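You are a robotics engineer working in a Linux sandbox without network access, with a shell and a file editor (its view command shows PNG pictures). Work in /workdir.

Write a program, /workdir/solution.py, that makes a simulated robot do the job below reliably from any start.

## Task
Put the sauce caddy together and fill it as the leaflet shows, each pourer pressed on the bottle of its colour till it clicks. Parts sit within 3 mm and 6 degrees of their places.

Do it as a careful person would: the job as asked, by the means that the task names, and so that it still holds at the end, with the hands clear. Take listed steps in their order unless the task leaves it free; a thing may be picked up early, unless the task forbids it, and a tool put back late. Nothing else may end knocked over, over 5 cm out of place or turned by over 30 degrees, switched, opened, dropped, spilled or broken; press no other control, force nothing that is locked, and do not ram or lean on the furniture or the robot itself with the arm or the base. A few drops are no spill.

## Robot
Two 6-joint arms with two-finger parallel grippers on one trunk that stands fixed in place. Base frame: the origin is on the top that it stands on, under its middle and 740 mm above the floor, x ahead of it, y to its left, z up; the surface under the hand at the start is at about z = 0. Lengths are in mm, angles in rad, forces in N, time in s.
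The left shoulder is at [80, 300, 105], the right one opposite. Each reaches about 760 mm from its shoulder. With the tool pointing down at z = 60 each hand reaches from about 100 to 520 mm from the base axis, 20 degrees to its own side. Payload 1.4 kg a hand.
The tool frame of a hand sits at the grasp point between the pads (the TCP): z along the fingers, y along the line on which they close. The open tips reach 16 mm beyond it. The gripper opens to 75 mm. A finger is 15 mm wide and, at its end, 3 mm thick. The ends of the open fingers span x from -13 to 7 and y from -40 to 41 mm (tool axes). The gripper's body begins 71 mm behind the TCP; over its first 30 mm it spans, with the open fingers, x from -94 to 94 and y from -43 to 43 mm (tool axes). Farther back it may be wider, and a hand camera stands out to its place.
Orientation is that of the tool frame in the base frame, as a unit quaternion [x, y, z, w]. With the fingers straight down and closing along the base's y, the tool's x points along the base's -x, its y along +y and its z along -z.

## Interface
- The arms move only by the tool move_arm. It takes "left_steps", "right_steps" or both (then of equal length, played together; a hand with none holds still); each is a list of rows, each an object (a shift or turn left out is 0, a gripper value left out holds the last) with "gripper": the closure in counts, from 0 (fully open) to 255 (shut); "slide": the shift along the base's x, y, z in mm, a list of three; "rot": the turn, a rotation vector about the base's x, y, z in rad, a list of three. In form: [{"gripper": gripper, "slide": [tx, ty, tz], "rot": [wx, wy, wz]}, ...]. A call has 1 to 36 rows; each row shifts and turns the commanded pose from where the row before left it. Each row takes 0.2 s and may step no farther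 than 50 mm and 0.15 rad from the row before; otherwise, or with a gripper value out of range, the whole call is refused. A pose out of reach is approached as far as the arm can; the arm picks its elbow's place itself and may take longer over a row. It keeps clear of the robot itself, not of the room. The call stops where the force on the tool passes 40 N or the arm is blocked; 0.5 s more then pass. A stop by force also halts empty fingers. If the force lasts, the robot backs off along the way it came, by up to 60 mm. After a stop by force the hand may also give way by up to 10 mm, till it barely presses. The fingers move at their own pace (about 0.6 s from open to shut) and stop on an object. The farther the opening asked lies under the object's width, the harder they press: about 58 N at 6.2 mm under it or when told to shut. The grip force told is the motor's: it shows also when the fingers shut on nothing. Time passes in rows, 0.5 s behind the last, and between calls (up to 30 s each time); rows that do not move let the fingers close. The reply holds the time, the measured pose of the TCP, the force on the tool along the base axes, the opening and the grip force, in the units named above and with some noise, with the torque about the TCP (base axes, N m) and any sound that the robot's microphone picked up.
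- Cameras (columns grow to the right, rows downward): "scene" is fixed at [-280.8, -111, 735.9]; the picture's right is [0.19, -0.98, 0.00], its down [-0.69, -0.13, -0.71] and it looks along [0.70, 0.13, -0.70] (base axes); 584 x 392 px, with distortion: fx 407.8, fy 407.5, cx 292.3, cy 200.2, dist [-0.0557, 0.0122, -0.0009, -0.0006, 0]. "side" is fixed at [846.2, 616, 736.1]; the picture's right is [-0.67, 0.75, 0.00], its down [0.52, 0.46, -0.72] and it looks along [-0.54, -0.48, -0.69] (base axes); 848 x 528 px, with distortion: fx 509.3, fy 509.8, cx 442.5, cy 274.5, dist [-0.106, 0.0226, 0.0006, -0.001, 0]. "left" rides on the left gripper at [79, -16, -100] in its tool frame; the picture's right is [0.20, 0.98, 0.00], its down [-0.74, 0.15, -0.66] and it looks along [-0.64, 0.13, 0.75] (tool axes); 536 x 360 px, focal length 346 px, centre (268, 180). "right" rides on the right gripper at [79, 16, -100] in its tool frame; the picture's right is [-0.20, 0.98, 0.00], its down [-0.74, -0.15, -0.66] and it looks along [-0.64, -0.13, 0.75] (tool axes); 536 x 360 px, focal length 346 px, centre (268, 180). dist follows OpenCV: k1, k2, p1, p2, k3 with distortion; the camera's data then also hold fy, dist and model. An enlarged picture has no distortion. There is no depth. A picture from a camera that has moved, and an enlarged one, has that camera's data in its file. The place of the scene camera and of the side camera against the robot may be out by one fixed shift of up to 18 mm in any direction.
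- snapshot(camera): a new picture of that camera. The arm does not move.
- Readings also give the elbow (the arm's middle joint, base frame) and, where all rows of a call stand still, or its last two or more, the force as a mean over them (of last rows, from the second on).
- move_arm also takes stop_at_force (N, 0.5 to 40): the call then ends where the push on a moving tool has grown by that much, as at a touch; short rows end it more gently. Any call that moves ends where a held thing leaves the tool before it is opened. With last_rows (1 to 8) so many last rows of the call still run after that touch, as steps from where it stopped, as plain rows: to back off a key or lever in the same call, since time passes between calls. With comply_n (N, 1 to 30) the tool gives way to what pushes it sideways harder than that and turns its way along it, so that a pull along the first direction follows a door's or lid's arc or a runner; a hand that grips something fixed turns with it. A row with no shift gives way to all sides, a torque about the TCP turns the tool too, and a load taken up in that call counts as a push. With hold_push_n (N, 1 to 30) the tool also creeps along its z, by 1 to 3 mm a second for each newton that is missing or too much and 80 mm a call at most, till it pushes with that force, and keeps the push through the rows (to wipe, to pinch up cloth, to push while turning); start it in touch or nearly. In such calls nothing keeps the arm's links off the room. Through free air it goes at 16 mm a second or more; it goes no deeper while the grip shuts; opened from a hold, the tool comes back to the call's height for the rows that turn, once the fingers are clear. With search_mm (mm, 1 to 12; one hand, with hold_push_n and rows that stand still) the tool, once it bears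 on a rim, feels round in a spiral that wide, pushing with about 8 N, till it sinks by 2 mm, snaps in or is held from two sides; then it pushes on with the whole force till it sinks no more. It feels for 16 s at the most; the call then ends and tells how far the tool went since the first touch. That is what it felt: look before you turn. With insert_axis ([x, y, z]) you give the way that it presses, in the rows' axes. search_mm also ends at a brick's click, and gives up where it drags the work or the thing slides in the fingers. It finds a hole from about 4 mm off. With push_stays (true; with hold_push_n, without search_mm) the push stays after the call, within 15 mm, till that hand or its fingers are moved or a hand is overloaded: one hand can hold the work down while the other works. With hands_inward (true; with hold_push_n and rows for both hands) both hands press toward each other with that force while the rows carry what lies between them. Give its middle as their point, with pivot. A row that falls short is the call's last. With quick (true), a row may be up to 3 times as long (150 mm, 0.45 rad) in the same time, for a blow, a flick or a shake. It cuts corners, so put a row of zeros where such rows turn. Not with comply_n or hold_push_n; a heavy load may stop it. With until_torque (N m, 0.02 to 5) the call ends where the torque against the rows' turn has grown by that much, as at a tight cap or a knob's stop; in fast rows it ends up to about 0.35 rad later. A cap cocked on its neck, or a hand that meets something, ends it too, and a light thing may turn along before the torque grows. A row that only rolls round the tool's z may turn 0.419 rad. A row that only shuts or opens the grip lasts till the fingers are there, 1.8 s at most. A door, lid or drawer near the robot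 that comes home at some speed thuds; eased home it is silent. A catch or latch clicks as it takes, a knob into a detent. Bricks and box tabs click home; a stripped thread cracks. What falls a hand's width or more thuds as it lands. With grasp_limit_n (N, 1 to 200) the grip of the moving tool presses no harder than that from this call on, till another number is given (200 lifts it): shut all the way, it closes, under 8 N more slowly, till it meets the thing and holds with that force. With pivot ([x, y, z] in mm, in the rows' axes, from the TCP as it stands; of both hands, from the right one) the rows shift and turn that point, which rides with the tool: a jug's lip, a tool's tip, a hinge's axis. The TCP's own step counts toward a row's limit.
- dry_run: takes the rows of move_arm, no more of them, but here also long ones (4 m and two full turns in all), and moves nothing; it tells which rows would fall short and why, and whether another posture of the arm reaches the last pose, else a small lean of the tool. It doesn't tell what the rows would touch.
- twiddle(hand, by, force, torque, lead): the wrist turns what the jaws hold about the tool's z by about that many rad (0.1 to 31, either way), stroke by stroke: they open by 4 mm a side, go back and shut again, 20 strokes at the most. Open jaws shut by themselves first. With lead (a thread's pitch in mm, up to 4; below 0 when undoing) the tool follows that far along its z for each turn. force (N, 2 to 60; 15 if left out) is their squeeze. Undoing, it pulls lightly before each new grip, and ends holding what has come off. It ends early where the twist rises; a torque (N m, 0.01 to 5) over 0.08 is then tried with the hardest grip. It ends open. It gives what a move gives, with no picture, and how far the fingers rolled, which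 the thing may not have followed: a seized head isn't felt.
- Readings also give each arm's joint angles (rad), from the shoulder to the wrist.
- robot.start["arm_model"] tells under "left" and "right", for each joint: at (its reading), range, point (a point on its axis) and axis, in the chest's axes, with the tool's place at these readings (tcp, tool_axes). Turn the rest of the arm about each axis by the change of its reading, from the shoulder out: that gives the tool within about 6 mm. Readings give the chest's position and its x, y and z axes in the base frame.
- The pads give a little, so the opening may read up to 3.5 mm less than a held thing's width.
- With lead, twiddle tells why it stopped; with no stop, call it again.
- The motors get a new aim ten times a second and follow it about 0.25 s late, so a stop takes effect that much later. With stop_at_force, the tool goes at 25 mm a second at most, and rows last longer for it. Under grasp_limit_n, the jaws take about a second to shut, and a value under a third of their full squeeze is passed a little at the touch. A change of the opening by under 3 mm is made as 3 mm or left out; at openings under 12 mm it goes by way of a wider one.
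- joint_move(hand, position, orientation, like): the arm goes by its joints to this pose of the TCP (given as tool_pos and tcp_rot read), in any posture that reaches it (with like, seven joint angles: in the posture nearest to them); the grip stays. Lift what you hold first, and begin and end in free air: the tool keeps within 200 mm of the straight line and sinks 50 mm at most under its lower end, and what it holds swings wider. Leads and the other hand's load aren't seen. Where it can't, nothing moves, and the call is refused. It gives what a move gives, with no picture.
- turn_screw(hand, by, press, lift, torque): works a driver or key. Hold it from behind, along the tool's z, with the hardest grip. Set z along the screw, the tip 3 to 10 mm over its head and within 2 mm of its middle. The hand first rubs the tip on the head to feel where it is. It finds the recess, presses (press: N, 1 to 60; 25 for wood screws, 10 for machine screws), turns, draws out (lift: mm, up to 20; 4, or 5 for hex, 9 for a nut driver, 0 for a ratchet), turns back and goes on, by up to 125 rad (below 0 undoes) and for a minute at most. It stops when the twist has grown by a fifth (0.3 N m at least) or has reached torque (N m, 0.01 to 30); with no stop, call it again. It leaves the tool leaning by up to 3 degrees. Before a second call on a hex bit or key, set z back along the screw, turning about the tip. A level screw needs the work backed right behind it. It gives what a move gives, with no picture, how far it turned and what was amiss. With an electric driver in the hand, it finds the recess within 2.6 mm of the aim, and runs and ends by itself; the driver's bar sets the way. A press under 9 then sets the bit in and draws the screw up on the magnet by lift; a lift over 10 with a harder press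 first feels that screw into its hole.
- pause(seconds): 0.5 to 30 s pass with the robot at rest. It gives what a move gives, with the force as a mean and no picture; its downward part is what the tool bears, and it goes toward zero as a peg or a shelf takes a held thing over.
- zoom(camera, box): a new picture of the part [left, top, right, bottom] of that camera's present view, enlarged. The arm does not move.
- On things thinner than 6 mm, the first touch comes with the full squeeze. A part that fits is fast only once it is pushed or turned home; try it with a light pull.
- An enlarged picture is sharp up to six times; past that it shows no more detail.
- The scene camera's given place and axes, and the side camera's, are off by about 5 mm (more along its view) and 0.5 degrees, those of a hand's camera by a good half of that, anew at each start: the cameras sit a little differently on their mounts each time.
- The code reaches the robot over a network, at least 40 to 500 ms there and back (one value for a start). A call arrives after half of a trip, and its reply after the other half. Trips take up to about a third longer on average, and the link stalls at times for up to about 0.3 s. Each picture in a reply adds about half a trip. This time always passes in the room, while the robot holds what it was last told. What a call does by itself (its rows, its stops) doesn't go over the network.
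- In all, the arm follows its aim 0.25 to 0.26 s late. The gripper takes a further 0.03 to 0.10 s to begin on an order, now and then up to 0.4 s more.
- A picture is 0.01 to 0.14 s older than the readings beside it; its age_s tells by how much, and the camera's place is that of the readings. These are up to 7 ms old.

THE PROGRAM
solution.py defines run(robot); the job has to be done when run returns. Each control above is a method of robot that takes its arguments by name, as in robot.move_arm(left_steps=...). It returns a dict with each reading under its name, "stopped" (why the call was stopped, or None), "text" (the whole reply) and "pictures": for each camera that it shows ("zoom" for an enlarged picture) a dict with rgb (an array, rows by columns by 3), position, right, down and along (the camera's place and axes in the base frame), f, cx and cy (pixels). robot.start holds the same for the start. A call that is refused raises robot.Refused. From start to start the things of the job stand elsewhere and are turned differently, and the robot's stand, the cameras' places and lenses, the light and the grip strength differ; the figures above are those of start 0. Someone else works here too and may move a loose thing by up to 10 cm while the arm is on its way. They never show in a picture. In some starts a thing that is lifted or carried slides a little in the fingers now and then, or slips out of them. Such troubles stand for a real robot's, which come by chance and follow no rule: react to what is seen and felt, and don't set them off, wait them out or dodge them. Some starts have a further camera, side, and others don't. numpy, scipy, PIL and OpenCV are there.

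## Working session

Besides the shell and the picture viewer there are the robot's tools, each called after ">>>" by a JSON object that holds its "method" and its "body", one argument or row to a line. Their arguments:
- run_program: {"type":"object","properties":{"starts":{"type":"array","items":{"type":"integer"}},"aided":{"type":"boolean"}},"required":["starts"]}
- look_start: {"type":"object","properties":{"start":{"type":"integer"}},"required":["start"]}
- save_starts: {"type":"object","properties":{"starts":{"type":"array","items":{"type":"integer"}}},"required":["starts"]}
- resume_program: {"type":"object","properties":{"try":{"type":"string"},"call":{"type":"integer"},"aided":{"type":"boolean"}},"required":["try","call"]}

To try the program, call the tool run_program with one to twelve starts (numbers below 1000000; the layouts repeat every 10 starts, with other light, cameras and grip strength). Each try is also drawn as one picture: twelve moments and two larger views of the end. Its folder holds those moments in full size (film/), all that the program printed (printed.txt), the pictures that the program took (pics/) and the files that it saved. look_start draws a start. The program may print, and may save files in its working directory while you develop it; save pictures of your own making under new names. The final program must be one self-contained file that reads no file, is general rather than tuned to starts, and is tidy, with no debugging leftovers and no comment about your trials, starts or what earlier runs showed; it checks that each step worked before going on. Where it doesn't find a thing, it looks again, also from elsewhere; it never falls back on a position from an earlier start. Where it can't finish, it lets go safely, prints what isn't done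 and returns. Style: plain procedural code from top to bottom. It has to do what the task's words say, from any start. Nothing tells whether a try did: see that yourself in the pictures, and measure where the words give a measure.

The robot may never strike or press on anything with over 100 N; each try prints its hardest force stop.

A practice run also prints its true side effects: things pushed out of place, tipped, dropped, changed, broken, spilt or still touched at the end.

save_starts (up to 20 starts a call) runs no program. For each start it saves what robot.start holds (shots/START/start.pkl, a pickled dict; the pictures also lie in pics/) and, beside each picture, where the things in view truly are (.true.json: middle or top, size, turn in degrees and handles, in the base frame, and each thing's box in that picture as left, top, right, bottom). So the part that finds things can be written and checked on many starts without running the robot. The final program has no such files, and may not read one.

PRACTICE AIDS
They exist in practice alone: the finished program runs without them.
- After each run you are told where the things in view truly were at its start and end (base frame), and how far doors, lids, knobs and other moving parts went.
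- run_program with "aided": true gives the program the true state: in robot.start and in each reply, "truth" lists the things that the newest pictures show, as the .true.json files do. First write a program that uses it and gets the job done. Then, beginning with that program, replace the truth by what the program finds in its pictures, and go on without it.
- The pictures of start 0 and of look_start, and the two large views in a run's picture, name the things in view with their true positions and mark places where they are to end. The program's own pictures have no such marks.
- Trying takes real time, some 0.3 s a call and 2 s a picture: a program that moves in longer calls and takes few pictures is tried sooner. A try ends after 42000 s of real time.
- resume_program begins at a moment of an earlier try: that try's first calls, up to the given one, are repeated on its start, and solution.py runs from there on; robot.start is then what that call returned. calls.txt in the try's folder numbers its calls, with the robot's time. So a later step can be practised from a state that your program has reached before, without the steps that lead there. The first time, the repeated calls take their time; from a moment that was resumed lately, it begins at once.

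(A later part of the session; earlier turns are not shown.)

```bash
cd /workdir && cat src/e_vision.py
```

```text
# ------------------------------------------------------------------ seeing

FITS, FITS_WELL = 0.5, 0.75
FIT_FLOOR = np.diag(sigmas(0.25, 0.1) ** 2)
COMPASS = np.array([(np.cos(a), np.sin(a)) for a in np.arange(12) * np.pi / 6])
TABLE = grid(np.arange(-160, 840, 8), np.arange(-470, 620, 8), [0])


def given_pose(shot):
    T = shift(*shot["position"])
    T[:3, :3] = Rotation.from_matrix(np.array([shot["right"], shot["down"], shot["along"]]).T).as_matrix()
    return T


def tones(rgb):
    """Hue (two values) and brightness, as logarithms."""
    level = np.log(rgb.astype("f4") + 4)
    return np.stack([level[..., 0] - level[..., 1], level[..., 2] - level[..., 1], level.max(-1)], -1)


def planned_picture(camera, shot):
    return dict(camera=camera, f=shot["f"], centre=np.array([shot["cx"], shot["cy"]]) - 0.5,
                size=np.array(shot["rgb"].shape[1::-1]), arms={hand: dict(arms[hand]) for hand in SIDE})


def zoom_box(camera, point, radius):
    """The box that shows a ball about a point in a fixed camera, or None if it is out of view."""
    shot = rig["shots"][camera]
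    size = np.array(shot["rgb"].shape[1::-1])
    p = apply(inv(rig["eyes"][camera] @ belief[camera]), point[None])[0]
    flat = p[:2] / p[2]
    square, bend = flat @ flat, shot.get("dist", (0, 0))
    middle = (shot["cx"], shot["cy"]) + shot["f"] * flat * (1 + bend[0] * square + bend[1] * square ** 2)
    if p[2] < 100 or square > 1.5 or (middle < 0).any() or (middle > size).any():
        return None
    half = size / 2 * np.clip(2 * shot["f"] * radius / p[2] / size[1], 1 / 6, 1)
    middle = np.clip(middle, half, size - half)
    return np.r_[middle - half, middle + half].astype(int).tolist()


def take_picture(camera, point=None, radius=None):
    """A picture of a hand's camera, or of a fixed camera enlarged about a point."""
    if camera in SIDE:
        shot = rig["robot"].snapshot(camera=camera)["pictures"][camera]
        note_angles(camera, angles_for(camera, given_pose(shot) @ inv(rig["eyes"][camera]))[0])
    else:
        frame = zoom_box(camera, point, radius)
        if frame is None:
            return None
        shot = rig["robot"].zoom(camera=camera, box=frame)["pictures"]["zoom"]
    sample = tones(shot["rgb"][::6, ::6]).reshape(-1, 3) - np.r_[rig["casts"][camera], 0]
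    grey = np.percentile(sample[length(sample[:, :2]) < max(0.15, length(sample[:, :2]).min() + 0.01), 2], 55)
    return dict(planned_picture(camera, shot), rgb=cv2.GaussianBlur(shot["rgb"], (0, 0), 0.9),
                grey=np.r_[rig["casts"][camera], grey])


def project(picture, points):
    return points[..., :2] / np.maximum(points[..., 2:], 1) * picture["f"] + picture["centre"]


def in_frame(picture, pixels, border=3):
    return ((pixels > border) & (pixels < picture["size"] - 1 - border)).all(-1)


def in_sight(picture, points, ignore=()):
    """Which points lie in a picture with neither the robot nor a known thing before them."""
    camera = camera_pose(picture)
    eye, shown = camera[:3, 3], in_frame(picture, project(picture, apply(inv(camera), points)))
    if not shown.any():
        return shown
    rays = points[shown] - eye
    depth = length(rays)[:, None]
    clear = np.ones(len(rays), bool)
    for hand, posture in picture["arms"].items():
        centres, radii = arm_balls(hand, true_angles(hand, posture), hand_balls(hand, posture["opening"]))
        radii = radii + (1.5 if hand == picture["camera"] else 5)
        gaps = length(centres - eye)
        ahead = rays @ (centres - eye).T / depth
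        hit = (gaps ** 2 - ahead ** 2 < radii ** 2) & (ahead > 0) & (ahead < depth) & (gaps > radii + 15)
        clear &= ~hit.any(1)
    for solid in STAND + solids_of([name for name in rests_on if name not in ignore], picture["arms"]):
        offset, size = solid[0][:3, 3] - eye, length(solid[1])
        near = clear & (offset @ offset - (rays @ offset / depth[:, 0]) ** 2 < size ** 2)
        if near.any():
            clear[near] = ~shadowed(eye + rays[near], eye, solid)
    shown[shown] = clear
    return shown


def tint(picture, pixels, colour):
    """How well the pixels have a colour, from 0 to 1."""
    column, row = np.moveaxis(np.clip(pixels + 0.5, 0, picture["size"] - 1).astype(int), -1, 0)
    tone = tones(picture["rgb"][row, column]) - picture["grey"]
    if colour in HUES:
        hue = np.array(HUES[colour])
        strength = tone[..., :2] @ hue / (hue @ hue)
        stray = length(tone[..., :2] - strength[..., None] * hue) / (0.05 + 0.09 * length(hue))
        return np.exp(-0.5 * (stray ** 2 + (np.log(np.maximum(strength, 0.01)) / 0.3) ** 2))
    level = (tone[..., 2] - 0.1) / 0.35 if colour == "white" else (-tone[..., 2] - 0.25) / 0.45
    return np.clip(level, 0, 1) * np.exp(-0.5 * (length(tone[..., :2]) / 0.15) ** 2)


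def likeness(name, picture, poses, shown=slice(None)):
    """How much of a thing's colour there is within its outline and not round it."""
    model = MODELS[name]
    pixels = project(picture, apply(poses, model["paint"]))
    middle = pixels.mean(1, keepdims=True)
    reach = (pixels - middle) @ COMPASS.T
    rim = np.take_along_axis(pixels, reach.argmax(1)[..., None], 1)
    halo = rim + COMPASS * (2 + 0.3 * reach.max(1).min(1))[:, None, None]
    shares = []
    for spots in ((middle + 0.85 * (pixels - middle))[:, shown], halo):
        counted = in_frame(picture, spots)
        shares.append((tint(picture, spots, model["colour"]) * counted).sum(1) / (counted.sum(1) + 1))
    return shares[0] * (1 - shares[1]) ** (2 if "profile" in model else 1)


def roughly_aligned(name, picture, pose, spread):
    """The pose, among those that are likely, at which a thing best covers its colour."""
    shown = in_sight(picture, apply(pose_of(name, picture["arms"]), MODELS[name]["paint"]), [name])
    root, best = np.linalg.cholesky(spread), np.zeros(6)
    for scale in (1.3, 0.5, 0.2):
        tries = best + scale * chance.normal(size=(400, 6))
        scores = likeness(name, picture, pose @ from_step(tries @ root.T), shown) - 0.004 * (tries ** 2).sum(1)
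        best = tries[np.argsort(-scores)[:6]].mean(0)
    return pose @ from_step(root @ best)


def edges_across(image, pixels, normals, reach):
    """The edges that lie within reach pixels across an outline: their offsets and their weights."""
    steps = np.arange(-reach - 2, reach + 3)
    strip = 0
    for aside in (-1.5, 0, 1.5):
        spots = pixels[:, None] + normals[:, None] * steps[:, None] + aside * normals[:, None, ::-1] * (1, -1)
        strip = strip + cv2.remap(image, spots.astype("f4"), None, cv2.INTER_LINEAR, borderMode=cv2.BORDER_REPLICATE) / np.float32(3)
    change = strip[:, 2:] - strip[:, :-2]
    grey = change.mean(-1)
    size = np.sqrt(grey ** 2 + 2 * length(change - grey[..., None]) ** 2)
    before, here, after = size[:, :-2], size[:, 1:-1], size[:, 2:]
    offsets = steps[2:-2] + np.clip(0.5 * (before - after) / np.minimum(before - 2 * here + after, -1e-6), -0.5, 0.5)
    contrast = here * ((here >= before) & (here > after)) / (strip[:, 2:-2].mean(-1) + 20)
    return offsets, contrast ** 2 / (contrast ** 2 + 0.06 ** 2)


def visible_outline(name, picture):
    """The part of a thing's outline that a picture should show, or None if that is too little."""
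    pose = pose_of(name, picture["arms"])
    points, directions = outline(name, inv(seen_from(picture, name))[:3, 3])
    shown = in_sight(picture, apply(pose, points))
    return (points[shown], directions[shown]) if shown.sum() >= max(20, 0.15 * len(points)) else None


def fit_outline(name, picture, points, directions, spread):
    """Fit a thing's outline to the edges of a picture, from several first guesses.

    Gives its pose against the camera, the inverse covariance of that,
    and the share of the outline that lies on edges.
    """
    def geometry(T):
        inside = apply(T, points)
        pixels = project(picture, inside)
        tangents = project(picture, apply(T, points + 0.1 * directions)) - pixels
        normals = tangents[:, ::-1] * (1, -1) / (length(tangents)[:, None] + 1e-9)
        pull = np.c_[normals, -(normals * inside[:, :2]).sum(1) / inside[:, 2]] * picture["f"] / inside[:, 2:] @ T[:3, :3]
        return pixels, normals, np.c_[pull, np.cross(points, pull)]

    def descend(pose, widest):
        for width in np.r_[np.geomspace(max(widest, 1.5 * finest), finest, 5), finest]:
            pixels, normals, slopes = geometry(pose)
            offsets, strengths = edges_across(picture["rgb"], pixels, normals, int(2.5 * width + 2))
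            strengths *= in_frame(picture, pixels)[:, None]
            step, drift = np.zeros(6), to_step(inv(expected) @ pose)
            for _ in range(3):
                claims = strengths * np.exp(-0.5 * ((offsets - (slopes @ step)[:, None]) / width) ** 2)
                support = claims.sum(1) / (claims.sum(1) + 0.15)
                targets = (claims * offsets).sum(1) / (claims.sum(1) + 1e-9)
                weighted = slopes.T * support * min(0.5, 60 / len(points)) / width ** 2
                step = np.linalg.solve(weighted @ slopes + prior, weighted @ targets - prior @ drift)
            pose = pose @ from_step(step)
        drift = to_step(inv(expected) @ pose)
        return support.mean() - 0.002 * drift @ prior @ drift, drift, weighted @ slopes, support.mean()

    def smear(uncertainty):
        slopes = geometry(expected)[2]
        return np.sqrt(((slopes @ uncertainty) * slopes).sum(1).mean())

    first = expected = seen_from(picture, name)
    pixel_mm = np.median(apply(expected, points)[:, 2]) / picture["f"]
    blur, prior, finest = smear(spread), np.linalg.inv(3 * spread), np.hypot(0.8, 0.3 / pixel_mm)
    rough = blur > max(4, 2.5 / pixel_mm)
    if rough:
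        first = roughly_aligned(name, picture, expected, spread)
    best = descend(first, 1.5 * min(blur, max(3, 3 / pixel_mm)))
    for _ in range(24 if rough else 4):
        if best[3] < 0.82:
            jump = chance.multivariate_normal(np.zeros(6), spread)
            jump *= min(3, chance.uniform(1.5, np.clip(blur * pixel_mm, 6, 10)) / pixel_mm / smear(np.outer(jump, jump)))
            best = max(best, descend(expected @ from_step(best[1] + jump), 2 / pixel_mm), key=lambda fit: fit[0])
    _, drift, information, support = best
    unpulled = np.linalg.solve(information + 1e-2 * prior, prior @ drift)
    return expected @ from_step(drift + unpulled), information, support


def fit_noise(name, picture, points):
    """The covariance that every fit has; a thing's distance shows only in its size."""
    middle = points.mean(0)
    depth = np.r_[0.15 * (middle - inv(seen_from(picture, name))[:3, 3]) / length(points - middle).mean(), 0, 0, 0]
    return FIT_FLOOR + np.outer(depth, depth)


def observe(name, picture):
    """Look for a thing where it is believed to be, and learn from it if it is there.

    Gives the share of its outline that fits, or None if the picture can't tell.
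    """
    lines = picture and visible_outline(name, picture)
    if not lines:
        return None
    if picture["camera"] in SIDE:
        age_slack(picture["camera"], picture["arms"][picture["camera"]]["q"])
    slope = sensitivity(picture, name)
    spread = slope @ covariance @ slope.T + fit_noise(name, picture, lines[0])
    pose, information, support = fit_outline(name, picture, *lines, spread)
    miss = to_step(inv(seen_from(picture, name)) @ pose)
    weight = information @ np.linalg.inv(np.eye(6) + spread @ information)
    if miss @ weight @ miss > 30:
        return min(support, FITS - 0.15)
    if support > FITS:
        absorb(slope, miss, weight)
    return support



def confirm(name, pictures):
    """How well the pictures that show most of a thing agree that it is where it is believed to be.

    Gives the share of its outline that fits; 0 if they don't agree, and then nothing is learnt; None if none can tell.
    """
    def detail(picture):
        lines = visible_outline(name, picture)
        return len(lines[0]) * min(picture["f"] / length(seen_from(picture, name)[:3, 3]), 2) if lines else 0

    before = remember()
    shares = [observe(name, picture) for picture in sorted(pictures, key=detail, reverse=True)[:8]]
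    shares = [share for share in shares if share is not None]
    if not shares:
        return None
    if np.mean(shares + [FITS - 0.08]) > FITS:
        return np.mean(shares)
    recall(before)
    return 0.0


def adjust(names, pictures, spread):
    """Find the errors of the rig and the poses of these things anew, so that they agree with all the pictures at once.

    The spread is how far a thing may be from where a picture is now expected to show it, in mm and degrees.
    """
    for hand in SIDE:
        belief[hand, "slack"] = np.zeros(6)
    sightings = []
    for picture in pictures:
        for name in names:
            lines = visible_outline(name, picture)
            if lines:
                slope = sensitivity(picture, name)
                leeway = np.diag(sigmas(*spread) ** 2) if spread else slope @ covariance @ slope.T + FIT_FLOOR
                pose, information, support = fit_outline(name, picture, *lines, leeway)
                if support > FITS + 0.1:
                    sightings.append((name, picture, pose, information))
    firm = np.flatnonzero(first_doubts > 0)
    slack = np.r_[tuple(SPAN[hand, "slack"] for hand in SIDE)]
    free = np.setdiff1d(firm, slack)
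    for limit in (300, 60, 20, 10, 10):
        offset = np.zeros(len(covariance))
        for key, first in first_belief.items():
            offset[SPAN[key]] = belief[key] - first if first.ndim == 1 else to_step(inv(first) @ belief[key])
        total, pull = np.diag(1 / first_doubts[free] ** 2), -offset[free] / first_doubts[free] ** 2
        for name, picture, pose, information in sightings:
            slope, miss = sensitivity(picture, name), to_step(inv(seen_from(picture, name)) @ pose)
            noise = FIT_FLOOR + slope[:, slack] * first_doubts[slack] ** 2 @ slope[:, slack].T
            weight = information @ np.linalg.inv(np.eye(6) + noise @ information)
            weighted = slope[:, free].T @ weight / (1 + miss @ weight @ miss / limit)
            total, pull = total + weighted @ slope[:, free], pull + weighted @ miss
        step = np.zeros(len(covariance))
        step[free] = np.linalg.solve(total, pull)
        for key in belief:
            belief[key] = nudged(belief[key], step[SPAN[key]])
    covariance[:] = np.diag(first_doubts ** 2)
    covariance[np.ix_(free, free)] = 2 * np.linalg.inv(total)


def close_ups(names):
    """Pictures of these things by each fixed camera that has a view of the first."""
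    points = np.vstack([apply(pose_of(name), MODELS[name]["skin"]) for name in names])
    middle = (points.min(0) + points.max(0)) / 2
    cameras = [c for c in rig["fixed"] if visible_outline(names[0], planned_picture(c, rig["shots"][c]))]
    pictures = [take_picture(camera, middle, length(points - middle).max()) for camera in cameras]
    return [picture for picture in pictures if picture]


def candidates(name, pictures):
    """The places on the table where the pictures show most of a thing's colour and shape, best first."""
    model = MODELS[name]
    parts = {part: inv(pose_of(name)) @ pose_of(part) for part in [name] + carried_by(name)}
    small, size = "profile" in model, length(model["skin"][:, :2]).max()
    spots = TABLE + model["paint"].mean(0) * (0, 0, 1)
    solids = STAND + solids_of([other for other in rests_on if other not in [name] + carried_by(name)])
    spots = spots[np.min([distance(spots, solid) for solid in solids], 0) > 18]
    cameras = [inv(camera_pose(picture)) for picture in pictures]
    hits = 0
    for picture, camera in zip(pictures, cameras):
        pixels = project(picture, apply(camera, spots))
        hits = hits + tint(picture, pixels, model["colour"]) * in_frame(picture, pixels)
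    spots = chance.permutation(spots[hits > 0.3])[:20000 if small else 700]
    if not len(spots):
        return []
    sights = []
    for picture, camera in zip(pictures, cameras):
        eye = inv(camera)[:3, 3]
        behind = eye + (spots - eye) * (eye[2] - 2) / (eye[2] - spots[0, 2]) if small else spots
        sights.append(in_sight(picture, behind, [name] + carried_by(name)))
    sights = np.array(sights)

    def score(places, index):
        total, poses = np.zeros(len(places)), shift(places[:, 0], places[:, 1], 0) @ rot(Z, places[:, 2])
        for picture, camera, shown in zip(pictures, cameras, sights[:, index]):
            if shown.any():
                total[shown] += sum(likeness(part, picture, camera @ poses[shown] @ pose) for part, pose in parts.items())
        return total / len(parts) - 0.08 * sights[:, index].sum(0)

    index, turn = grid(np.arange(len(spots)), [0] if small else np.arange(8) * np.pi / 4).T
    index = index.astype(int)
    places = np.c_[spots[index, :2], turn]
    scores, found = score(places, index), []
    while len(found) < 8 and scores.max() > 0.03:
        k = scores.argmax()
        best = places[k]
        for scale in (0.1,) if small else (0.3, 0.12, 0.05):
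            tries = best + scale * chance.normal(size=(100, 3)) * (size, size, 0 if small else 1.2)
            marks = score(tries, np.full(len(tries), index[k]))
            best = tries[marks.argmax()]
        found.append((marks.max(), shift(best[0], best[1], 0) @ rot(Z, best[2])))
        scores[(length(places[:, :2] - places[k, :2]) < max(size, 35)) & (abs(places[:, 2] - places[k, 2]) < 0.1)] = 0
    return [pose for _, pose in sorted(found, key=lambda entry: -entry[0])]


def on_table(mm, degrees=0.0):
    return sigmas((mm, mm, 0.1), (0.05, 0.05, degrees))



def rack():
    for board, place in IN_HOLDER.items():
        put(board, "holder", place, sigmas((2, 0.5, 0.2), (1, 0.1, 0.4)))


def search(name, pictures):
    """Find a lost thing anywhere on the table; it counts as found once its outline fits."""
    last = pose_of(name)
    for pose in candidates(name, pictures):
        if (name == "caddy" or not carried_by(name)) and np.cos(heading(pose) - heading(last)) < 0:
            pose = pose @ rot(Z, np.pi)
        put(name, None, pose, on_table(6, 0 if "profile" in MODELS[name] else 5))
        views = [picture for picture in pictures if visible_outline(name, picture)]
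        if confirm(name, views if len(views) > 4 else views + close_ups([name] + carried_by(name))):
            return True
    put(name, None, last, np.zeros(6))
    return False


def find_leaflet(pictures):
    """Find the leaflet, which faces the work, by its coloured drawings on white paper."""
    drawings, paper, round_it = MODELS["leaflet"]["marks"]
    looks = []
    for picture in pictures:
        pixels = grid(*map(np.arange, picture["size"]))
        tone = tones(picture["rgb"]) - picture["grey"]
        warm = np.clip((tone[..., 0] - tone[..., 1] - 0.1) / 0.2, 0, 1).T
        looks.append((picture, warm, tint(picture, pixels, "white").reshape(warm.shape)))

    def score(places):
        total = 0
        for picture, warm, white in looks:
            poses = inv(camera_pose(picture)) @ shift(places[:, 0], places[:, 1], 0) @ rot(Z, places[:, 2])
            for points, image in ((drawings, warm), (paper, 0.7 * white - warm), (round_it, -0.3 * white - 0.5 * warm)):
                pixels = project(picture, apply(poses, points))
                column, row = np.moveaxis(np.clip(pixels + 0.5, 0, picture["size"] - 1).astype(int), -1, 0)
                total = total + (image[column, row] * in_frame(picture, pixels)).mean(1)
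        return total / len(looks)

    places = grid(np.arange(200, 900, 20), np.arange(-520, 600, 20), np.arange(-0.9, 0.91, 0.12))
    places[:, 2] += np.arctan2(places[:, 1], places[:, 0] - 330) - np.pi / 2
    places = places[length(places[:, :2] - (300, 0)) > 250]
    for scale in (1.0, 0.5, 0.2):
        scores = np.concatenate([score(part) for part in np.array_split(places, 10)])
        leaders = places[np.argsort(-scores)[:30]]
        places = np.repeat(leaders, 40, 0) + scale * chance.normal(size=(1200, 3)) * (10, 10, 0.05)
    if scores.max() < 0.25:
        return False
    put("leaflet", None, shift(*leaders[0, :2], 0) @ rot(Z, leaders[0, 2]), on_table(0))
    return True


def label_side(pictures):
    """Above 0 if the pictures show the caddy's red label on its -y side, below 0 if on the other."""
    vote = 0.0
    for picture in pictures:
        for s in (-1, 1):
            spots = apply(pose_of("caddy"), grid(np.linspace(-50, 50, 21), [65 * s], (16, 19, 27, 30)))
            pixels = project(picture, apply(inv(camera_pose(picture)), spots[in_sight(picture, spots)]))
            facing = inv(seen_from(picture, "caddy"))[:3, 3] - (0, 64 * s, 23)
            if len(pixels) > 20 and s * facing[1] > 0.15 * length(facing):
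                vote -= s * np.mean(tint(picture, pixels, "red") - 0.5 * tint(picture, pixels, "bamboo"))
    return vote
```

```bash
cd /workdir && cat src/f_motion.py src/g_survey.py
```

```text
# ------------------------------------------------------------------ moving

class Setback(Exception):
    """Something did not go as planned; the robot has to look again before it goes on."""


def need(condition, trouble):
    if not condition:
        raise Setback(trouble)


def note_angles(hand, q):
    arm = arms[hand]
    swung = q[0] - arm["q"][0]
    arm.update(posture_of(hand, q, np.sign(swung) if abs(swung) > 0.01 else arm["sides"][0], arm["push"]))


def note(reply):
    """Take in the readings of a reply."""
    rig["reply"] = reply
    rig["sounds"] += str(reply.get("heard", ""))
    for hand in SIDE:
        read = tool_at(hand, np.delete(reply[hand + "_joint angles"], 2))
        read[:3, 3] = reply[hand + "_tool_pos"]
        force = np.array(reply.get(hand + "_mean force", reply[hand + "_force"]))
        arms[hand].update(read=read, opening=reply[hand + "_width"], force=force)
        arms[hand]["push"] = force[2] * (hand == rig["pressing"] and force[2] > 1.5)
        note_angles(hand, angles_for(hand, read)[0])


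def send(hand, poses, **options):
    """Command the tool through poses, as it reads them. False if it was stopped on the way."""
    arm = arms[hand]
    for first in range(0, len(poses), 36):
        part = np.array([arm["aim"], *poses[first:first + 36]])
        rows = [{"slide": step[:3].tolist(), "rot": step[3:].tolist()} for step in between(part[:-1], part[1:])]
        reply = rig["robot"].move_arm(**{hand + "_steps": rows}, **options)
        note(reply)
        if reply["stopped"] or any("out of reach" in key for key in reply):
            line = glide(part[0], part[-1], 200) if "row's line" in str(reply["stopped"]) else arm["read"][None]
            arm["aim"] = line[length(line[:, :3, 3] - arm["read"][:3, 3]).argmin()]
            return False
        arm["aim"] = part[-1]
    return True


def trim(hand, share):
    """Allow for a share of how far the tool rests from its command; the next move makes it good."""
    arm = arms[hand]
    step = share * between(arm["aim"], arm["read"])
    place = arm["aim"][:3, 3] + step[:3]
    arm["aim"] = from_step(step) @ arm["aim"]
    arm["aim"][:3, 3] = place


def set_opening(hand, opening, **options):
    counts = int(np.clip(round(255 * (1 - opening / 75)), 0, 255))
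    note(rig["robot"].move_arm(**{hand + "_steps": [{"gripper": counts}]}, **options))



def slide_to(hand, T, pace=10.0, push=0.0, rest=0, **options):
    """Move the tool straight to where it truly is at T under an upward push, by pace mm a row, and rest for some rows."""
    arm = arms[hand]
    goal = tool_at(hand, reading_for(hand, angles_for(hand, inv(base_of(hand)) @ T)[0], push))
    step = between(arm["aim"], goal)
    count = int(max(length(step[:3]), 250 * length(step[3:])) / pace) + 1
    return send(hand, [*glide(arm["aim"], goal, count + 1)[1:]] + rest * [goal], **options)


def settle(hand, T, tolerance, points=None, tries=5):
    """Trim the command until the given points of the tool frame are within tolerance of where T puts them."""
    points = np.zeros((1, 3)) if points is None else points
    for attempt in range(tries + 1):
        off = length((apply(pose_of(hand), points) - apply(T, points)) * (1, 1, 0.6)).max()
        if off < tolerance or attempt == tries:
            return off
        trim(hand, min(0.6, 1.5 / off))
        slide_to(hand, T)


def obstacles(hand, ignore=(), other_angles=None):
    """Every solid that an arm has to keep clear of."""
    other = OTHER[hand]
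    bulk = np.array([[-44, 0, -95, 66], [-22, 0, -35, 62], [80, 0, -108, 40]], float)
    centres, radii = arm_balls(other, true_angles(other, arms[other]) if other_angles is None else other_angles, bulk)
    solids = [cylinder(r, -r, r, shift(*centre)) for centre, r in zip(centres, radii)]
    names = [name for name in rests_on if name not in ignore and name not in carried_by(hand)]
    return solids + STAND + rig["unknown"] + solids_of(names)


def tool_cover(hand):
    """The balls that cover a hand and what it carries."""
    back = inv(pose_of(hand))
    loads = [apply(back @ pose_of(name), MODELS[name]["skin"]) for name in carried_by(hand)]
    return np.vstack([hand_balls(hand, arms[hand]["opening"])] + [np.c_[load, np.ones(len(load))] for load in loads])


def room(hand, angles, tool_balls, solids, enough=45.0):
    """For each posture, the least gap between the arm and the table, the solids or itself."""
    centres, radii = arm_balls(hand, angles, tool_balls)
    upper, links = len(LINK_BALLS[0]), sum(map(len, LINK_BALLS))
    own = length(centres[:, :upper, None] - centres[:, None, links::3]) - radii[:upper, None] - radii[links::3]
    points, sizes = centres[:, upper - 2:].reshape(-1, 3), np.tile(radii[upper - 2:], len(angles))
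    gaps = points[:, 2] - sizes
    gaps = np.minimum(gaps + 6 * ((gaps > 2) & (sizes < 3.5)), enough)  # fingertips may come close to the table
    low, high = points.min(0), points.max(0)
    for solid in solids:
        middle, extent = solid[0][:3, 3], abs(solid[0][:3, :3]) @ solid[1] + enough
        if (middle - extent < high + 46).all() and (middle + extent > low - 46).all():
            near = np.flatnonzero(points[:, 2] - sizes < middle[2] + extent[2])
            near = near[(abs(points[near, :2] - middle[:2]) < extent[:2] + sizes[near, None]).all(1)]
            gaps[near] = np.minimum(gaps[near], distance(points[near], solid) - sizes[near])
    return np.minimum(gaps.reshape(len(angles), -1).min(1), own.min((1, 2)))


def freedom(hand, angles):
    """How many degrees the nearest joint is from its end."""
    read = angles - belief[hand, "offset"]
    return np.degrees(np.minimum(read - LOWEST, HIGHEST - read).min(-1))


def solve(hand, T):
    """The true angles for a tool pose, and the margin that is left in degrees or mm of reach."""
    angles, reach = angles_for(hand, inv(base_of(hand)) @ T)
    return angles, np.minimum(freedom(hand, angles), reach)


def landmarks(hand, angles):
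    """Coordinates in which the distance between two postures is about the way that the hand goes."""
    return np.concatenate([tool_at(hand, angles)[..., :3, 3], angles * (150, 100, 100, 100, 100, 80)], -1)



def waypoints(hand, start, goal, width, grips):
    """Random postures round the way between two, mostly above it. A load is upright in them, or leans to gain height."""
    count, ends = 900, tool_at(hand, np.array([start, goal]))
    share = np.clip(chance.uniform(-0.3, 1.3, (count, 1)), 0, 1)
    angles = start + share * (goal - start)
    angles[:, 5] += chance.normal(0, 0.25 * width, count) * (goal[5] - start[5])
    poses, scale = tool_at(hand, angles), chance.uniform(0.1, 1, (count, 1)) * width
    places = poses[:, :3, 3] + scale * (chance.normal(size=(count, 3)) * (70, 70, 50) + (0, 0, 80))
    outwards = np.cross(places - (60, 300 * SIDE[hand], 0), (0, 0, 1))
    turns = scale * chance.normal(size=(count, 3)) * (0.05, 0.05, 0.4)
    turns += outwards / length(outwards)[:, None] * np.clip((places[:, 2:] - 90) / 400, 0, 0.5) * chance.uniform(0, 1.3, (count, 1))
    for grip in grips:
        turns += np.cross((poses @ grip)[:, :3, 2], (0, 0, 1))
    poses = from_step(np.c_[np.zeros((count, 3)), turns]) @ poses
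    poses[:, :3, 3] = places
    exits = [shift(0, 0, up) @ ends @ shift(0, 0, -back) for up, back in grid((0, 40, 90), (0, 50))[1:]]
    angles, reach = angles_for(hand, np.concatenate(exits + [poses]))
    return angles[np.minimum(freedom(hand, angles), reach) > 3]


def way_out(hand, angles, gaps_at, gap):
    """Corners of a short way from a posture to one with a gap round it; it never comes nearer to anything."""
    corners, strides = [angles], np.arange(1, 13)
    for _ in range(3):
        here, tool = gaps_at(corners[-1][None])[0], tool_at(hand, corners[-1])
        if here > gap:
            break
        moves = np.vstack([(0, 0, 1, 0, 0, 0), np.r_[-tool[:3, 2], 0, 0, 0], chance.normal(size=(60, 6)) + (0, 0, 0.5, 0, 0, 0)])
        poses = from_step(moves * (0, 0, 0, 0.008, 0.008, 0.015)) @ tool
        poses[:, :3, 3] = tool[:3, 3] + 7 * moves[:, :3] / length(moves[:, :3])[:, None]
        ways = corners[-1] + strides[:, None] * (angles_for(hand, poses)[0] - corners[-1])[:, None]
        gaps = gaps_at(ways.reshape(-1, 6)).reshape(len(moves), -1)
        gaps[freedom(hand, ways) < min(2, freedom(hand, corners[-1]) - 0.1)] = -np.inf
        scores = np.minimum(gaps, gap + 4) - 0.1 * strides
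        scores[np.minimum.accumulate(gaps, 1) < here - 0.3] = -np.inf
        if scores.max() > here:
            corners.append(ways.reshape(-1, 6)[scores.argmax()])
    return corners


def plan_path(hand, goal, gap):
    """Corners of a way to a posture that keeps a gap to everything and a load upright, or None."""
    start, cover, solids = true_angles(hand, arms[hand]), tool_cover(hand), obstacles(hand)
    grips = [belief[name] for name in rests_on if rests_on[name] == hand]
    most_lean = [max(0.4, lean(tool_at(hand, np.array([start, goal])) @ grip).max() + 0.1) for grip in grips]

    def gaps_at(angles):
        gaps = room(hand, angles, cover, solids, gap + 5)
        for grip, most in zip(grips, most_lean):
            gaps[lean(tool_at(hand, angles) @ grip) > most] = -np.inf
        return gaps

    def snag(a, b):
        """The tightest posture between two if it is too tight, else None."""
        way = np.linspace(a, b, int(length(landmarks(hand, a) - landmarks(hand, b)) / 10) + 3)
        for part in (way[1::3], way):
            gaps = gaps_at(part)
            if gaps.min() < least:
                return part[gaps.argmin()]
        return None

    leaving, arriving = (way_out(hand, end, gaps_at, gap) for end in (start, goal))
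    ends = np.array([leaving[-1], arriving[-1]])
    least = min(gap, gaps_at(ends).min() - 1)
    if least < 2:
        return None
    if snag(*ends) is None:
        return leaving + arriving[::-1]
    for width, count in ((1.0, 200), (1.6, 350), (2.2, 500)):
        nodes = waypoints(hand, *ends, width, grips)[:count]
        nodes = np.vstack([ends, nodes[gaps_at(nodes) > least]])
        marks = landmarks(hand, nodes)
        spans, cleared = cdist(marks, marks) + 1e-6, np.zeros((len(nodes), len(nodes)), bool)
        cost, risk = 80 + spans + (width - 1) * spans ** 2 / 200, np.zeros(spans.shape)
        for _ in range(150):
            total, before = dijkstra(cost + risk * ~cleared, indices=1, return_predecessors=True)
            if np.isinf(total[0]):
                break
            route = [0]
            while route[-1] != 1:
                route.append(before[route[-1]])
            for a, b in zip(route, route[1:]):
                tight = None if cleared[a, b] else snag(nodes[a], nodes[b])
                if tight is not None:
                    cost[a, b] = cost[b, a] = np.inf
                    away = length(marks - landmarks(hand, tight))
                    risk += 100 * np.exp(-(away[:, None] + away - spans) / 25)  # for links that pass near it
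                    break
                cleared[a, b] = cleared[b, a] = True
            else:
                return leaving + list(nodes[route[1:-1]]) + arriving[::-1]
    return None


def travel(hand, goal):
    """Take an arm to a posture by a free way. False if there is none or the arm was stopped."""
    arm = arms[hand]
    corners = plan_path(hand, goal, 18) or plan_path(hand, goal, 12) or plan_path(hand, goal, 7)
    if corners is None:
        return False
    trim(hand, 0.7)
    corners = [angles_for(hand, arm["aim"])[0]] + [reading_for(hand, corner) for corner in corners[1:]]
    pace, poses = (28 if carried_by(hand) else 42), []
    for a, b in zip(corners, corners[1:]):
        steps = between(*np.stack([tool_at(hand, np.linspace(a, b, 21))[k:k + 20] for k in (0, 1)]))
        cruise = 20 * max(length(steps[:, :3]).max(), 340 * length(steps[:, 3:]).max()) / pace
        rows = np.arange(int(cruise) + 3)
        speeds = np.minimum(1, np.minimum((rows + 1) / 2, (len(rows) - rows) / 2.5 - 0.1))
        poses += list(tool_at(hand, a + (np.cumsum(speeds) / speeds.sum())[:, None] * (b - a)))
    arrived = send(hand, poses)
    trim(hand, 0.5)
    return arrived




def is_parked(hand):
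    return length(true_angles(hand, arms[hand]) - PARKED[hand]) < 0.15


def park(hand):
    """Fold an arm out of the way, unless it holds something."""
    if not held_by(hand) and not is_parked(hand):
        need(travel(hand, PARKED[hand]), f"the {hand} arm found no way back")


def view_of(hand, points, near, far, gap, earlier=()):
    """Move an empty hand to where its camera best sees the points, unlike in earlier views, and take a picture."""
    if held_by(hand):
        return None
    park(OTHER[hand])
    count = 600
    targets = points[chance.integers(len(points), size=count)]
    offset = targets - (60, 300 * SIDE[hand], 0)
    azimuth = np.arctan2(offset[:, 1], offset[:, 0]) + chance.uniform(-1.1, 1.1, count)
    cameras = pointing(azimuth, chance.uniform(-0.2, 0.6, count)) @ rot(X, chance.normal(0, 0.15, count)) @ rig["eyes"][hand]
    rays = np.c_[chance.uniform(-0.3, 0.3, count), chance.uniform(-0.35, 0, count), np.ones(count)]
    rays *= chance.uniform(near, far, (count, 1)) / length(rays)[:, None]
    cameras[:, :3, 3] = targets - (cameras[:, :3, :3] @ rays[..., None])[..., 0]
    angles, margin = solve(hand, cameras @ inv(rig["eyes"][hand]))
    angles = angles[margin > 6][:100]
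    if len(angles):
        angles = angles[room(hand, angles, tool_cover(hand), obstacles(hand)) > gap][:30]
    scores = []
    for option in angles:
        picture = planned_picture(hand, rig["shots"][hand])
        picture["arms"][hand].update(posture_of(hand, reading_for(hand, option), 0))
        novelty = min([length(option - view["arms"][hand]["q"]) for view in earlier if view["camera"] == hand] + [1])
        scores.append(in_sight(picture, points).mean() * (0.3 + novelty) / (1 + 0.08 * length(option - arms[hand]["q"])))
    for k in np.argsort(scores)[::-1][:3]:
        if scores[k] > 0 and travel(hand, angles[k]):
            return take_picture(hand)
    return None


# ------------------------------------------------------------------ finding everything

SMALL = BOTTLES + POURERS + POTS[::-1]
OVER_THE_TABLE = box((-300, -600, 0), (900, 700, 100))  # where things that are not yet found may stand
TILES = grid((40, 330, 620), (-170, 240), [30])


def begin(robot):
    for record in (rig, arms, belief, rests_on):
        record.clear()
    shots = robot.start["pictures"]
    rig.update(robot=robot, shots=shots, fixed=[camera for camera in ("scene", "side") if camera in shots],
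               eyes={camera: given_pose(shot) for camera, shot in shots.items()},
               casts={camera: np.median(tones(shot["rgb"])[..., :2], (0, 1)) for camera, shot in shots.items()},
               unknown=[OVER_THE_TABLE], sounds="", pressing=None, clicked=set(), doubtful=set())
    for hand in SIDE:
        q = np.delete(robot.start[hand + "_joint angles"], 2)
        arms[hand] = dict(posture_of(hand, q, 0), push=0.0, **{"seen at": q})
    note(robot.start)
    for hand in SIDE:
        arms[hand]["aim"] = arms[hand]["read"]
        rig["eyes"][hand] = inv(arms[hand]["read"]) @ rig["eyes"][hand]
    doubt_the_rig()
    for name in MODELS:
        put(name, None, NOWHERE, np.zeros(6))
    rack()


def draw_back(hand):
    """Leave the first pose up and towards the shoulder, where nothing can stand, and park."""
    tool = pose_of(hand)
    inwards = (60, 300 * SIDE[hand]) - tool[:2, 3]
    slide_to(hand, shift(*inwards * (1 - 210 / length(inwards)), 150 - tool[2, 3]) @ tool, 35)
    park(hand)


def overviews():
    pictures = [take_picture(camera, np.array([350.0, 0, 0]), 3000) for camera in rig["fixed"]]
    return [picture for picture in pictures if picture]


def tiles():
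    pictures = [take_picture(camera, middle, 190) for camera in rig["fixed"] for middle in TILES]
    return [picture for picture in pictures if picture]


def further_view(hand, pictures):
    """A hand's picture of the part of the table that the pictures show least of."""
    spots = TABLE[::23] + (0, 0, 20)
    reach = length(spots[:, :2] - (60, 300 * SIDE[hand]))
    spots = spots[(reach < 620) & (abs(spots[:, 1] - 50) < 370) & (spots[:, 0] > -100)]
    spots = spots[np.min([distance(spots, solid) for solid in STAND + solids_of(rests_on)], 0) > 20]
    looks = sum(in_sight(picture, spots) * (1.0 if picture["camera"] in SIDE else 0.4) for picture in pictures)
    return view_of(hand, spots[looks <= np.percentile(looks, 25)], 280, 480, 25, pictures)



def find_all(names, pictures, views):
    """Search for those of the things that are lost; while one is missing, look from somewhere else. Gives those not found."""
    for attempt in range(views + 1):
        missing = [name for name in names if is_lost(name) and rests_on[name] is None and not search(name, pictures)]
        if not missing or attempt == views:
            return missing
        for hand in SIDE:
            pictures += filter(None, [further_view(hand, pictures)])


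def calibrate():
    """Learn the errors of the arms and cameras from many views of the caddy; gives the pictures."""
    found = {name: pose_of(name) for name in ("caddy", "holder")}
    fixed, views = close_ups(["caddy"]) + close_ups(["holder"] + BOARDS), []
    for hand in SIDE:
        for count in range(9):
            rim = apply(pose_of("caddy"), MODELS["caddy"]["edges"][0][::4])
            picture = view_of(hand, rim, *((330, 480) if count < 2 else (220, 430)), 35 if count < 2 else 20, views)
            if picture:
                views.append(picture)
                observe("caddy", picture)
    park("right")
    # One by one the views were good enough to steer by; now weigh them all together.
    doubt_the_rig()
    for name, pose in found.items():
        put(name, None, pose, on_table(20, 5))
    rack()
    for name in found:
        confirm(name, fixed)
    adjust(["caddy"], fixed + views, None)
    for spread in ((2.5, 1), (1, 0.4)):
        if label_side(fixed + views) < 0:
            put("caddy", None, pose_of("caddy") @ rot(Z, np.pi), on_table(20, 5))
        adjust([*found, *BOARDS], fixed + views, spread)
    return fixed + views


def survey():
    """Find every thing and calibrate the arms and cameras on them."""
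    for hand in SIDE:
        draw_back(hand)
    pictures = overviews()
    need(find_leaflet(pictures) or find_leaflet(tiles() + [take_picture(hand) for hand in SIDE]), "the leaflet was not found")
    missing = find_all(["caddy", "holder"], pictures, 3)
    need(not missing, "not found: " + ", ".join(missing))
    pictures = calibrate() + tiles()
    for hand in ("right", "right", "left", "left"):
        pictures += filter(None, [further_view(hand, pictures)])
    missing = find_all(SMALL, pictures, 4)
    need(not missing, "not found: " + ", ".join(missing))
    rig["unknown"] = []
```

```bash
cd /workdir && cat src/h_plan.py
```

```text
# ------------------------------------------------------------------ choosing grasps and places

SPARE_TO_TAKE, SPARE_TO_LET_GO = 22, 8
DETOUR = 2.5  # what it costs to handle a thing once more


def loose_things():
    return [name for name in SMALL if rests_on[name] is None and not is_lost(name)]


def backed_off(name, tools, way=45):
    """Where the tool comes from to take a thing, and goes to after letting go."""
    return shift(0, 0, way) @ tools if "profile" in MODELS[name] else tools @ shift(0, 0, -way)


def clear_height(name, carrier):
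    """How far a thing has to rise to be free of what it rests on."""
    return {None: 0, "holder": 12, "caddy": 40}.get(carrier, 11)


def strain(tools, margin, gap):
    """What it costs to work near the ends of the joints, near other things, or with a leaning tool."""
    cost = (5 / np.maximum(margin, 0.1)) ** 2 + (3 / np.maximum(gap, 0.1)) ** 2 + (4 - 4 * lean(tools) / np.pi) ** 2
    return np.where((margin > 1.5) & (gap > 1), cost, np.inf)


def grade(hand, ways, opening, solids):
    """The cost of each way; the last axis before the poses runs along a way."""
    angles, margin = solve(hand, ways)
    margin = margin.min(-1)
    gap, reached = np.zeros(margin.shape), margin > 1.5
    if reached.any():
        gaps = room(hand, angles[reached].reshape(-1, 6), hand_balls(hand, opening), solids, 15)
        gap[reached] = gaps.reshape(reached.sum(), -1).min(1)
    return strain(ways[..., 0, :, :], margin, gap)


def ways_at(name, carrier, pose, grips):
    """For each like-looking turn of a thing and each grip: the tool at it, backed off, and with it lifted free."""
    tools = pose @ MODELS[name]["turns"][:, None] @ grips
    return np.stack([tools, backed_off(name, tools), shift(0, 0, clear_height(name, carrier) + 10) @ tools], -3)


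def grade_at(hand, name, carrier, pose, spare, ignore, grips=None):
    """The cost of each turn and grip with which a hand may take or leave a thing at a pose."""
    model = MODELS[name]
    ways = ways_at(name, carrier, pose, model["grasps"] if grips is None else grips)
    solids = obstacles(hand, [name, *carried_by(name), *ignore], PARKED[OTHER[hand]])
    return grade(hand, ways, min(75, model["grip"] + spare), solids), ways


def spare_on(carrier):
    return SPARE_TO_TAKE if carrier in (None, "holder") else SPARE_TO_LET_GO + 2



def arm_work(starts, goals):
    """What it costs to swing an arm from each of some postures to each of others."""
    return 0.1 * cdist(starts, goals)


def best_transfer(name, carrier, place, ignore=(), hands=SIDE):
    """The cheapest way for one hand to bring a thing to a place on a carrier: cost, hand, both ways and the grasp."""
    best = (np.inf, None, None, None, None)
    for hand in hands:
        taking, take_ways = grade_at(hand, name, rests_on[name], pose_of(name), spare_on(rests_on[name]), ignore)
        usable = np.flatnonzero(taking.min(0) < best[0])
        if not len(usable):
            continue
        grasps = MODELS[name]["grasps"][usable]
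        leaving, leave_ways = grade_at(hand, name, carrier, pose_of(carrier) @ place, SPARE_TO_LET_GO, ignore, grasps)
        for k, grasp in enumerate(grasps):
            takes, leaves = take_ways[:, usable[k]], leave_ways[:, k]
            totals = taking[:, usable[k], None] + leaving[:, k] + arm_work(solve(hand, takes[:, 0])[0], solve(hand, leaves[:, 0])[0])
            first, last = np.unravel_index(totals.argmin(), totals.shape)
            if totals[first, last] < best[0]:
                best = (totals[first, last], hand, takes[first], leaves[last], grasp)
    return best


def blockers(hand, ways, opening, names):
    """Those of the things that the hand comes too near to on its ways."""
    angles = solve(hand, ways)[0].reshape(-1, 6)
    balls = hand_balls(hand, opening)
    centres, radii = arm_balls(hand, angles, balls)
    points, sizes = centres.reshape(-1, 3), np.tile(radii, len(angles))
    return [name for name in names if min((distance(points, solid) - sizes).min() for solid in solids_of([name])) < 6]


def free_spots(name, count, keep_out=()):
    """Places in the middle of the table with room round them, and away from the given points."""
    spots = np.c_[chance.uniform(130, 470, 3000), chance.uniform(-240, 260, 3000), np.full(3000, 15)]
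    solids = STAND + solids_of([other for other in rests_on if other != name and rests_on[other] not in SIDE])
    gaps = np.min([distance(spots, solid) for solid in solids], 0)
    if len(keep_out):
        gaps = np.minimum(gaps, cdist(spots[:, :2], keep_out[:, :2]).min(1) - 10)
    spots = spots[np.argsort(-np.minimum(gaps, 70), kind="stable")[:min(count, (gaps > 40).sum())]]
    return shift(spots[:, 0], spots[:, 1], 0)


def best_stopover(name, keep_out=()):
    """The place on the table that a thing is best brought to on its way to the caddy: cost and pose."""
    carrier, place = PLACES[name]
    spots = free_spots(name, 40, keep_out)
    if not len(spots):
        return np.inf, None
    legs = []
    for on, pose, spare in ((rests_on[name], pose_of(name), spare_on(rests_on[name])),
                            (carrier, final_pose(name), SPARE_TO_LET_GO)):
        legs.append([grade_at(hand, name, on, pose, spare, ())[0].min(0) for hand in SIDE])
    there = np.array([[grade_at(hand, name, None, spot, SPARE_TO_TAKE, (), MODELS[name]["grasps"])[0].min(0)
                       for hand in SIDE] for spot in spots[:14]])
    costs = (there + legs[0]).min((1, 2)) + np.minimum((there + legs[1]).min((1, 2)), 20)
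    return costs.min(), spots[costs.argmin()]


def final_pose(name):
    """Where a part is to end, as the caddy now stands."""
    carrier, place = PLACES[name]
    return (final_pose(carrier) if carrier in PLACES else pose_of(carrier)) @ place


def swept(name, goal):
    """Poses of a thing that slides to a goal, and the points that it passes."""
    poses = glide(pose_of(name), goal, 9)
    parts = [name] + carried_by(name)
    skin = np.vstack([apply(inv(pose_of(name)) @ pose_of(part), MODELS[part]["skin"]) for part in parts])
    return poses, apply(poses, skin).reshape(-1, 3)


def best_drag(name, goal):
    """The cheapest way to slide a thing to a goal: cost, hand, grasp, and the loose things that are in the way."""
    poses, points = swept(name, goal)
    parts, loose, model = [name] + carried_by(name), loose_things(), MODELS[name]
    fixed = STAND + solids_of([other for other in rests_on if other not in parts + loose])
    gaps = np.min([distance(points, solid) for solid in fixed], 0).reshape(len(poses), -1).min(1)
    best = (np.inf, None, None, [])
    if gaps[1:].min() < min(15, gaps[0] - 1):
        return best
    under = [other for other in loose if distance(points, cylinder(22, 0, 200, pose_of(other))).min() < 14]
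    tools = poses[::2] @ model["grasps"][:, None]
    ways = np.concatenate([tools, backed_off(name, tools[:, [0, -1]])], 1)
    opening = model["grip"] + SPARE_TO_TAKE
    for hand in SIDE:
        costs = grade(hand, ways, opening, obstacles(hand, parts + loose, PARKED[OTHER[hand]]))
        costs += grade(hand, ways[:, [0, -2]], opening, solids_of(carried_by(name))) / 2
        for k in np.argsort(costs)[:6]:
            if costs[k] < best[0]:
                others = sorted({*under, *blockers(hand, ways[k], opening, loose)})
                if costs[k] + DETOUR * len(others) < best[0]:
                    best = (costs[k] + DETOUR * len(others), hand, model["grasps"][k], others)
    return best


@contextmanager
def supposing(poses):
    """Think things over as if some stood at other poses."""
    kept = dict(belief), dict(rests_on)
    belief.update(poses)
    try:
        yield
    finally:
        belief.update(kept[0])
        rests_on.update(kept[1])


def rehearse(caddy_pose, holder_pose, limit=np.inf):
    """What the whole job would cost with the caddy and the holder at these poses."""
    with supposing({"caddy": caddy_pose}):
        total = 0.0 if np.allclose(holder_pose, pose_of("holder")) else best_drag("holder", holder_pose)[0]
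        belief["holder"] = holder_pose
        for name, (carrier, place) in PLACES.items():
            if total > limit:
                break
            cost = best_transfer(name, carrier, place, loose_things())[0]
            if name not in BOARDS and cost > DETOUR:
                leaving = [grade_at(hand, name, carrier, final_pose(name), SPARE_TO_LET_GO, loose_things())[0] for hand in SIDE]
                cost = min(cost, np.min(leaving) + DETOUR + 1)
            total += cost
            rests_on[name], belief[name] = carrier, place
    return total


def reach_costs(caddy_poses):
    """A quick estimate of rehearse for many poses of the caddy: it only minds the joints and the caddy's own parts."""
    back, built, total = inv(pose_of("caddy")), list(MODELS["caddy"]["solids"]), 0
    for name in PLACES:
        model, place, options = MODELS[name], back @ final_pose(name), []
        ways = ways_at(name, PLACES[name][0], place, model["grasps"])[::2 if "profile" in model else 1]
        for hand in SIDE:
            taking = grade_at(hand, name, rests_on[name], pose_of(name), SPARE_TO_TAKE, loose_things() + ["caddy"])[0].min(0)
            taking = taking if name in BOARDS else np.minimum(taking, DETOUR + 1)
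            balls = hand_balls(hand, model["grip"] + SPARE_TO_LET_GO)
            points = apply(ways[:, :, 0], balls[:, :3])
            gaps = np.min([distance(points.reshape(-1, 3), solid) for solid in built], 0).reshape(points.shape[:-1])
            gaps = (np.minimum(gaps, points[..., 2]) - balls[:, 3]).min(-1)
            fit = (gaps > 1) & (taking < np.inf)
            margin = solve(hand, caddy_poses[:, None, None] @ ways[fit][:, ::2])[1].min(-1)
            costs = strain(ways[fit][:, 0], margin, gaps[fit]) + np.broadcast_to(taking, fit.shape)[fit]
            options.append(costs.min(1, initial=np.inf))
        total = total + np.minimum(*options)
        built += [(place @ frame, half, is_round) for frame, half, is_round in model["solids"]]
    return total


def far_from(pose, home):
    step = between(home, pose)
    return length(step[:2]) > 38 or abs(step[5]) > 0.4


def choose_holder_pose():
    """The pose of the holder, its own if that will do, at which every board in it can be taken."""
    def taking(pose):
        with supposing({"holder": pose}):
            return 3 * sum(min(grade_at(hand, board, "holder", pose_of(board), SPARE_TO_TAKE, loose_things())[0].min()
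                               for hand in SIDE) for board in carried_by("holder"))

    here = pose_of("holder")
    with supposing({"caddy": NOWHERE}):
        best = (taking(here) - DETOUR, here)
        for dx, dy, turn in grid((-20, -35, -55, -75, -95), (0, 15, -15, 40, -40), (0, 0.3, -0.3)):
            pose = shift(dx, dy, 0) @ here @ rot(Z, turn)
            cost = np.hypot(dx, dy) / 50 + abs(turn) + DETOUR * far_from(pose, here)
            for further in (taking, lambda pose: best_drag("holder", pose)[0]):
                cost += further(pose) if cost < best[0] else 0
            if cost < best[0]:
                best = (cost, pose)
    return best[1]


def choose_caddy_pose(holder_pose):
    """The pose of the caddy, its own if that will do, at which it is easiest to put together and fill."""
    here, count = pose_of("caddy"), 700
    offsets = chance.normal(size=(count, 2)) * 80 + np.clip(((320, 30) - here[:2, 3]) / 2, -70, 70)
    turns = np.clip(chance.normal(0, 1, count), -2.6, 2.6)
    poses = shift(offsets[:, 0], offsets[:, 1], 0) @ here @ rot(Z, turns)
    poses = poses[(poses[:, 0, 3] > 200) & (abs(poses[:, 1, 3] - 20) < max(240, abs(here[1, 3] - 20)))]
    steps = between(here, poses)
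    efforts = length(steps[:, :2]) / 100 + abs(steps[:, 5])
    spots = np.array([pose_of(name)[:3, 3] for name in loose_things()])
    passed = np.array([apply(inv(glide(here, pose, 7)), spots) for pose in poses])
    crowd = (length(np.maximum(abs(passed[..., :2]) - (93, 64), 0)).min(1) < 36).sum(1)
    with supposing({"holder": holder_pose}):
        estimates = reach_costs(poses) + efforts + DETOUR * crowd
    best, tried = (rehearse(here, holder_pose) - 2 * DETOUR, here), 0
    for k in np.argsort(estimates):
        if estimates[k] >= best[0] or tried == 6:
            break
        dragging = best_drag("caddy", poses[k])[0] + efforts[k]
        if dragging < np.inf:
            cost = dragging + rehearse(poses[k], holder_pose, best[0] - dragging)
            best, tried = min(best, (cost, poses[k]), key=lambda option: option[0]), tried + (best[0] < np.inf)
    return best[1]
```

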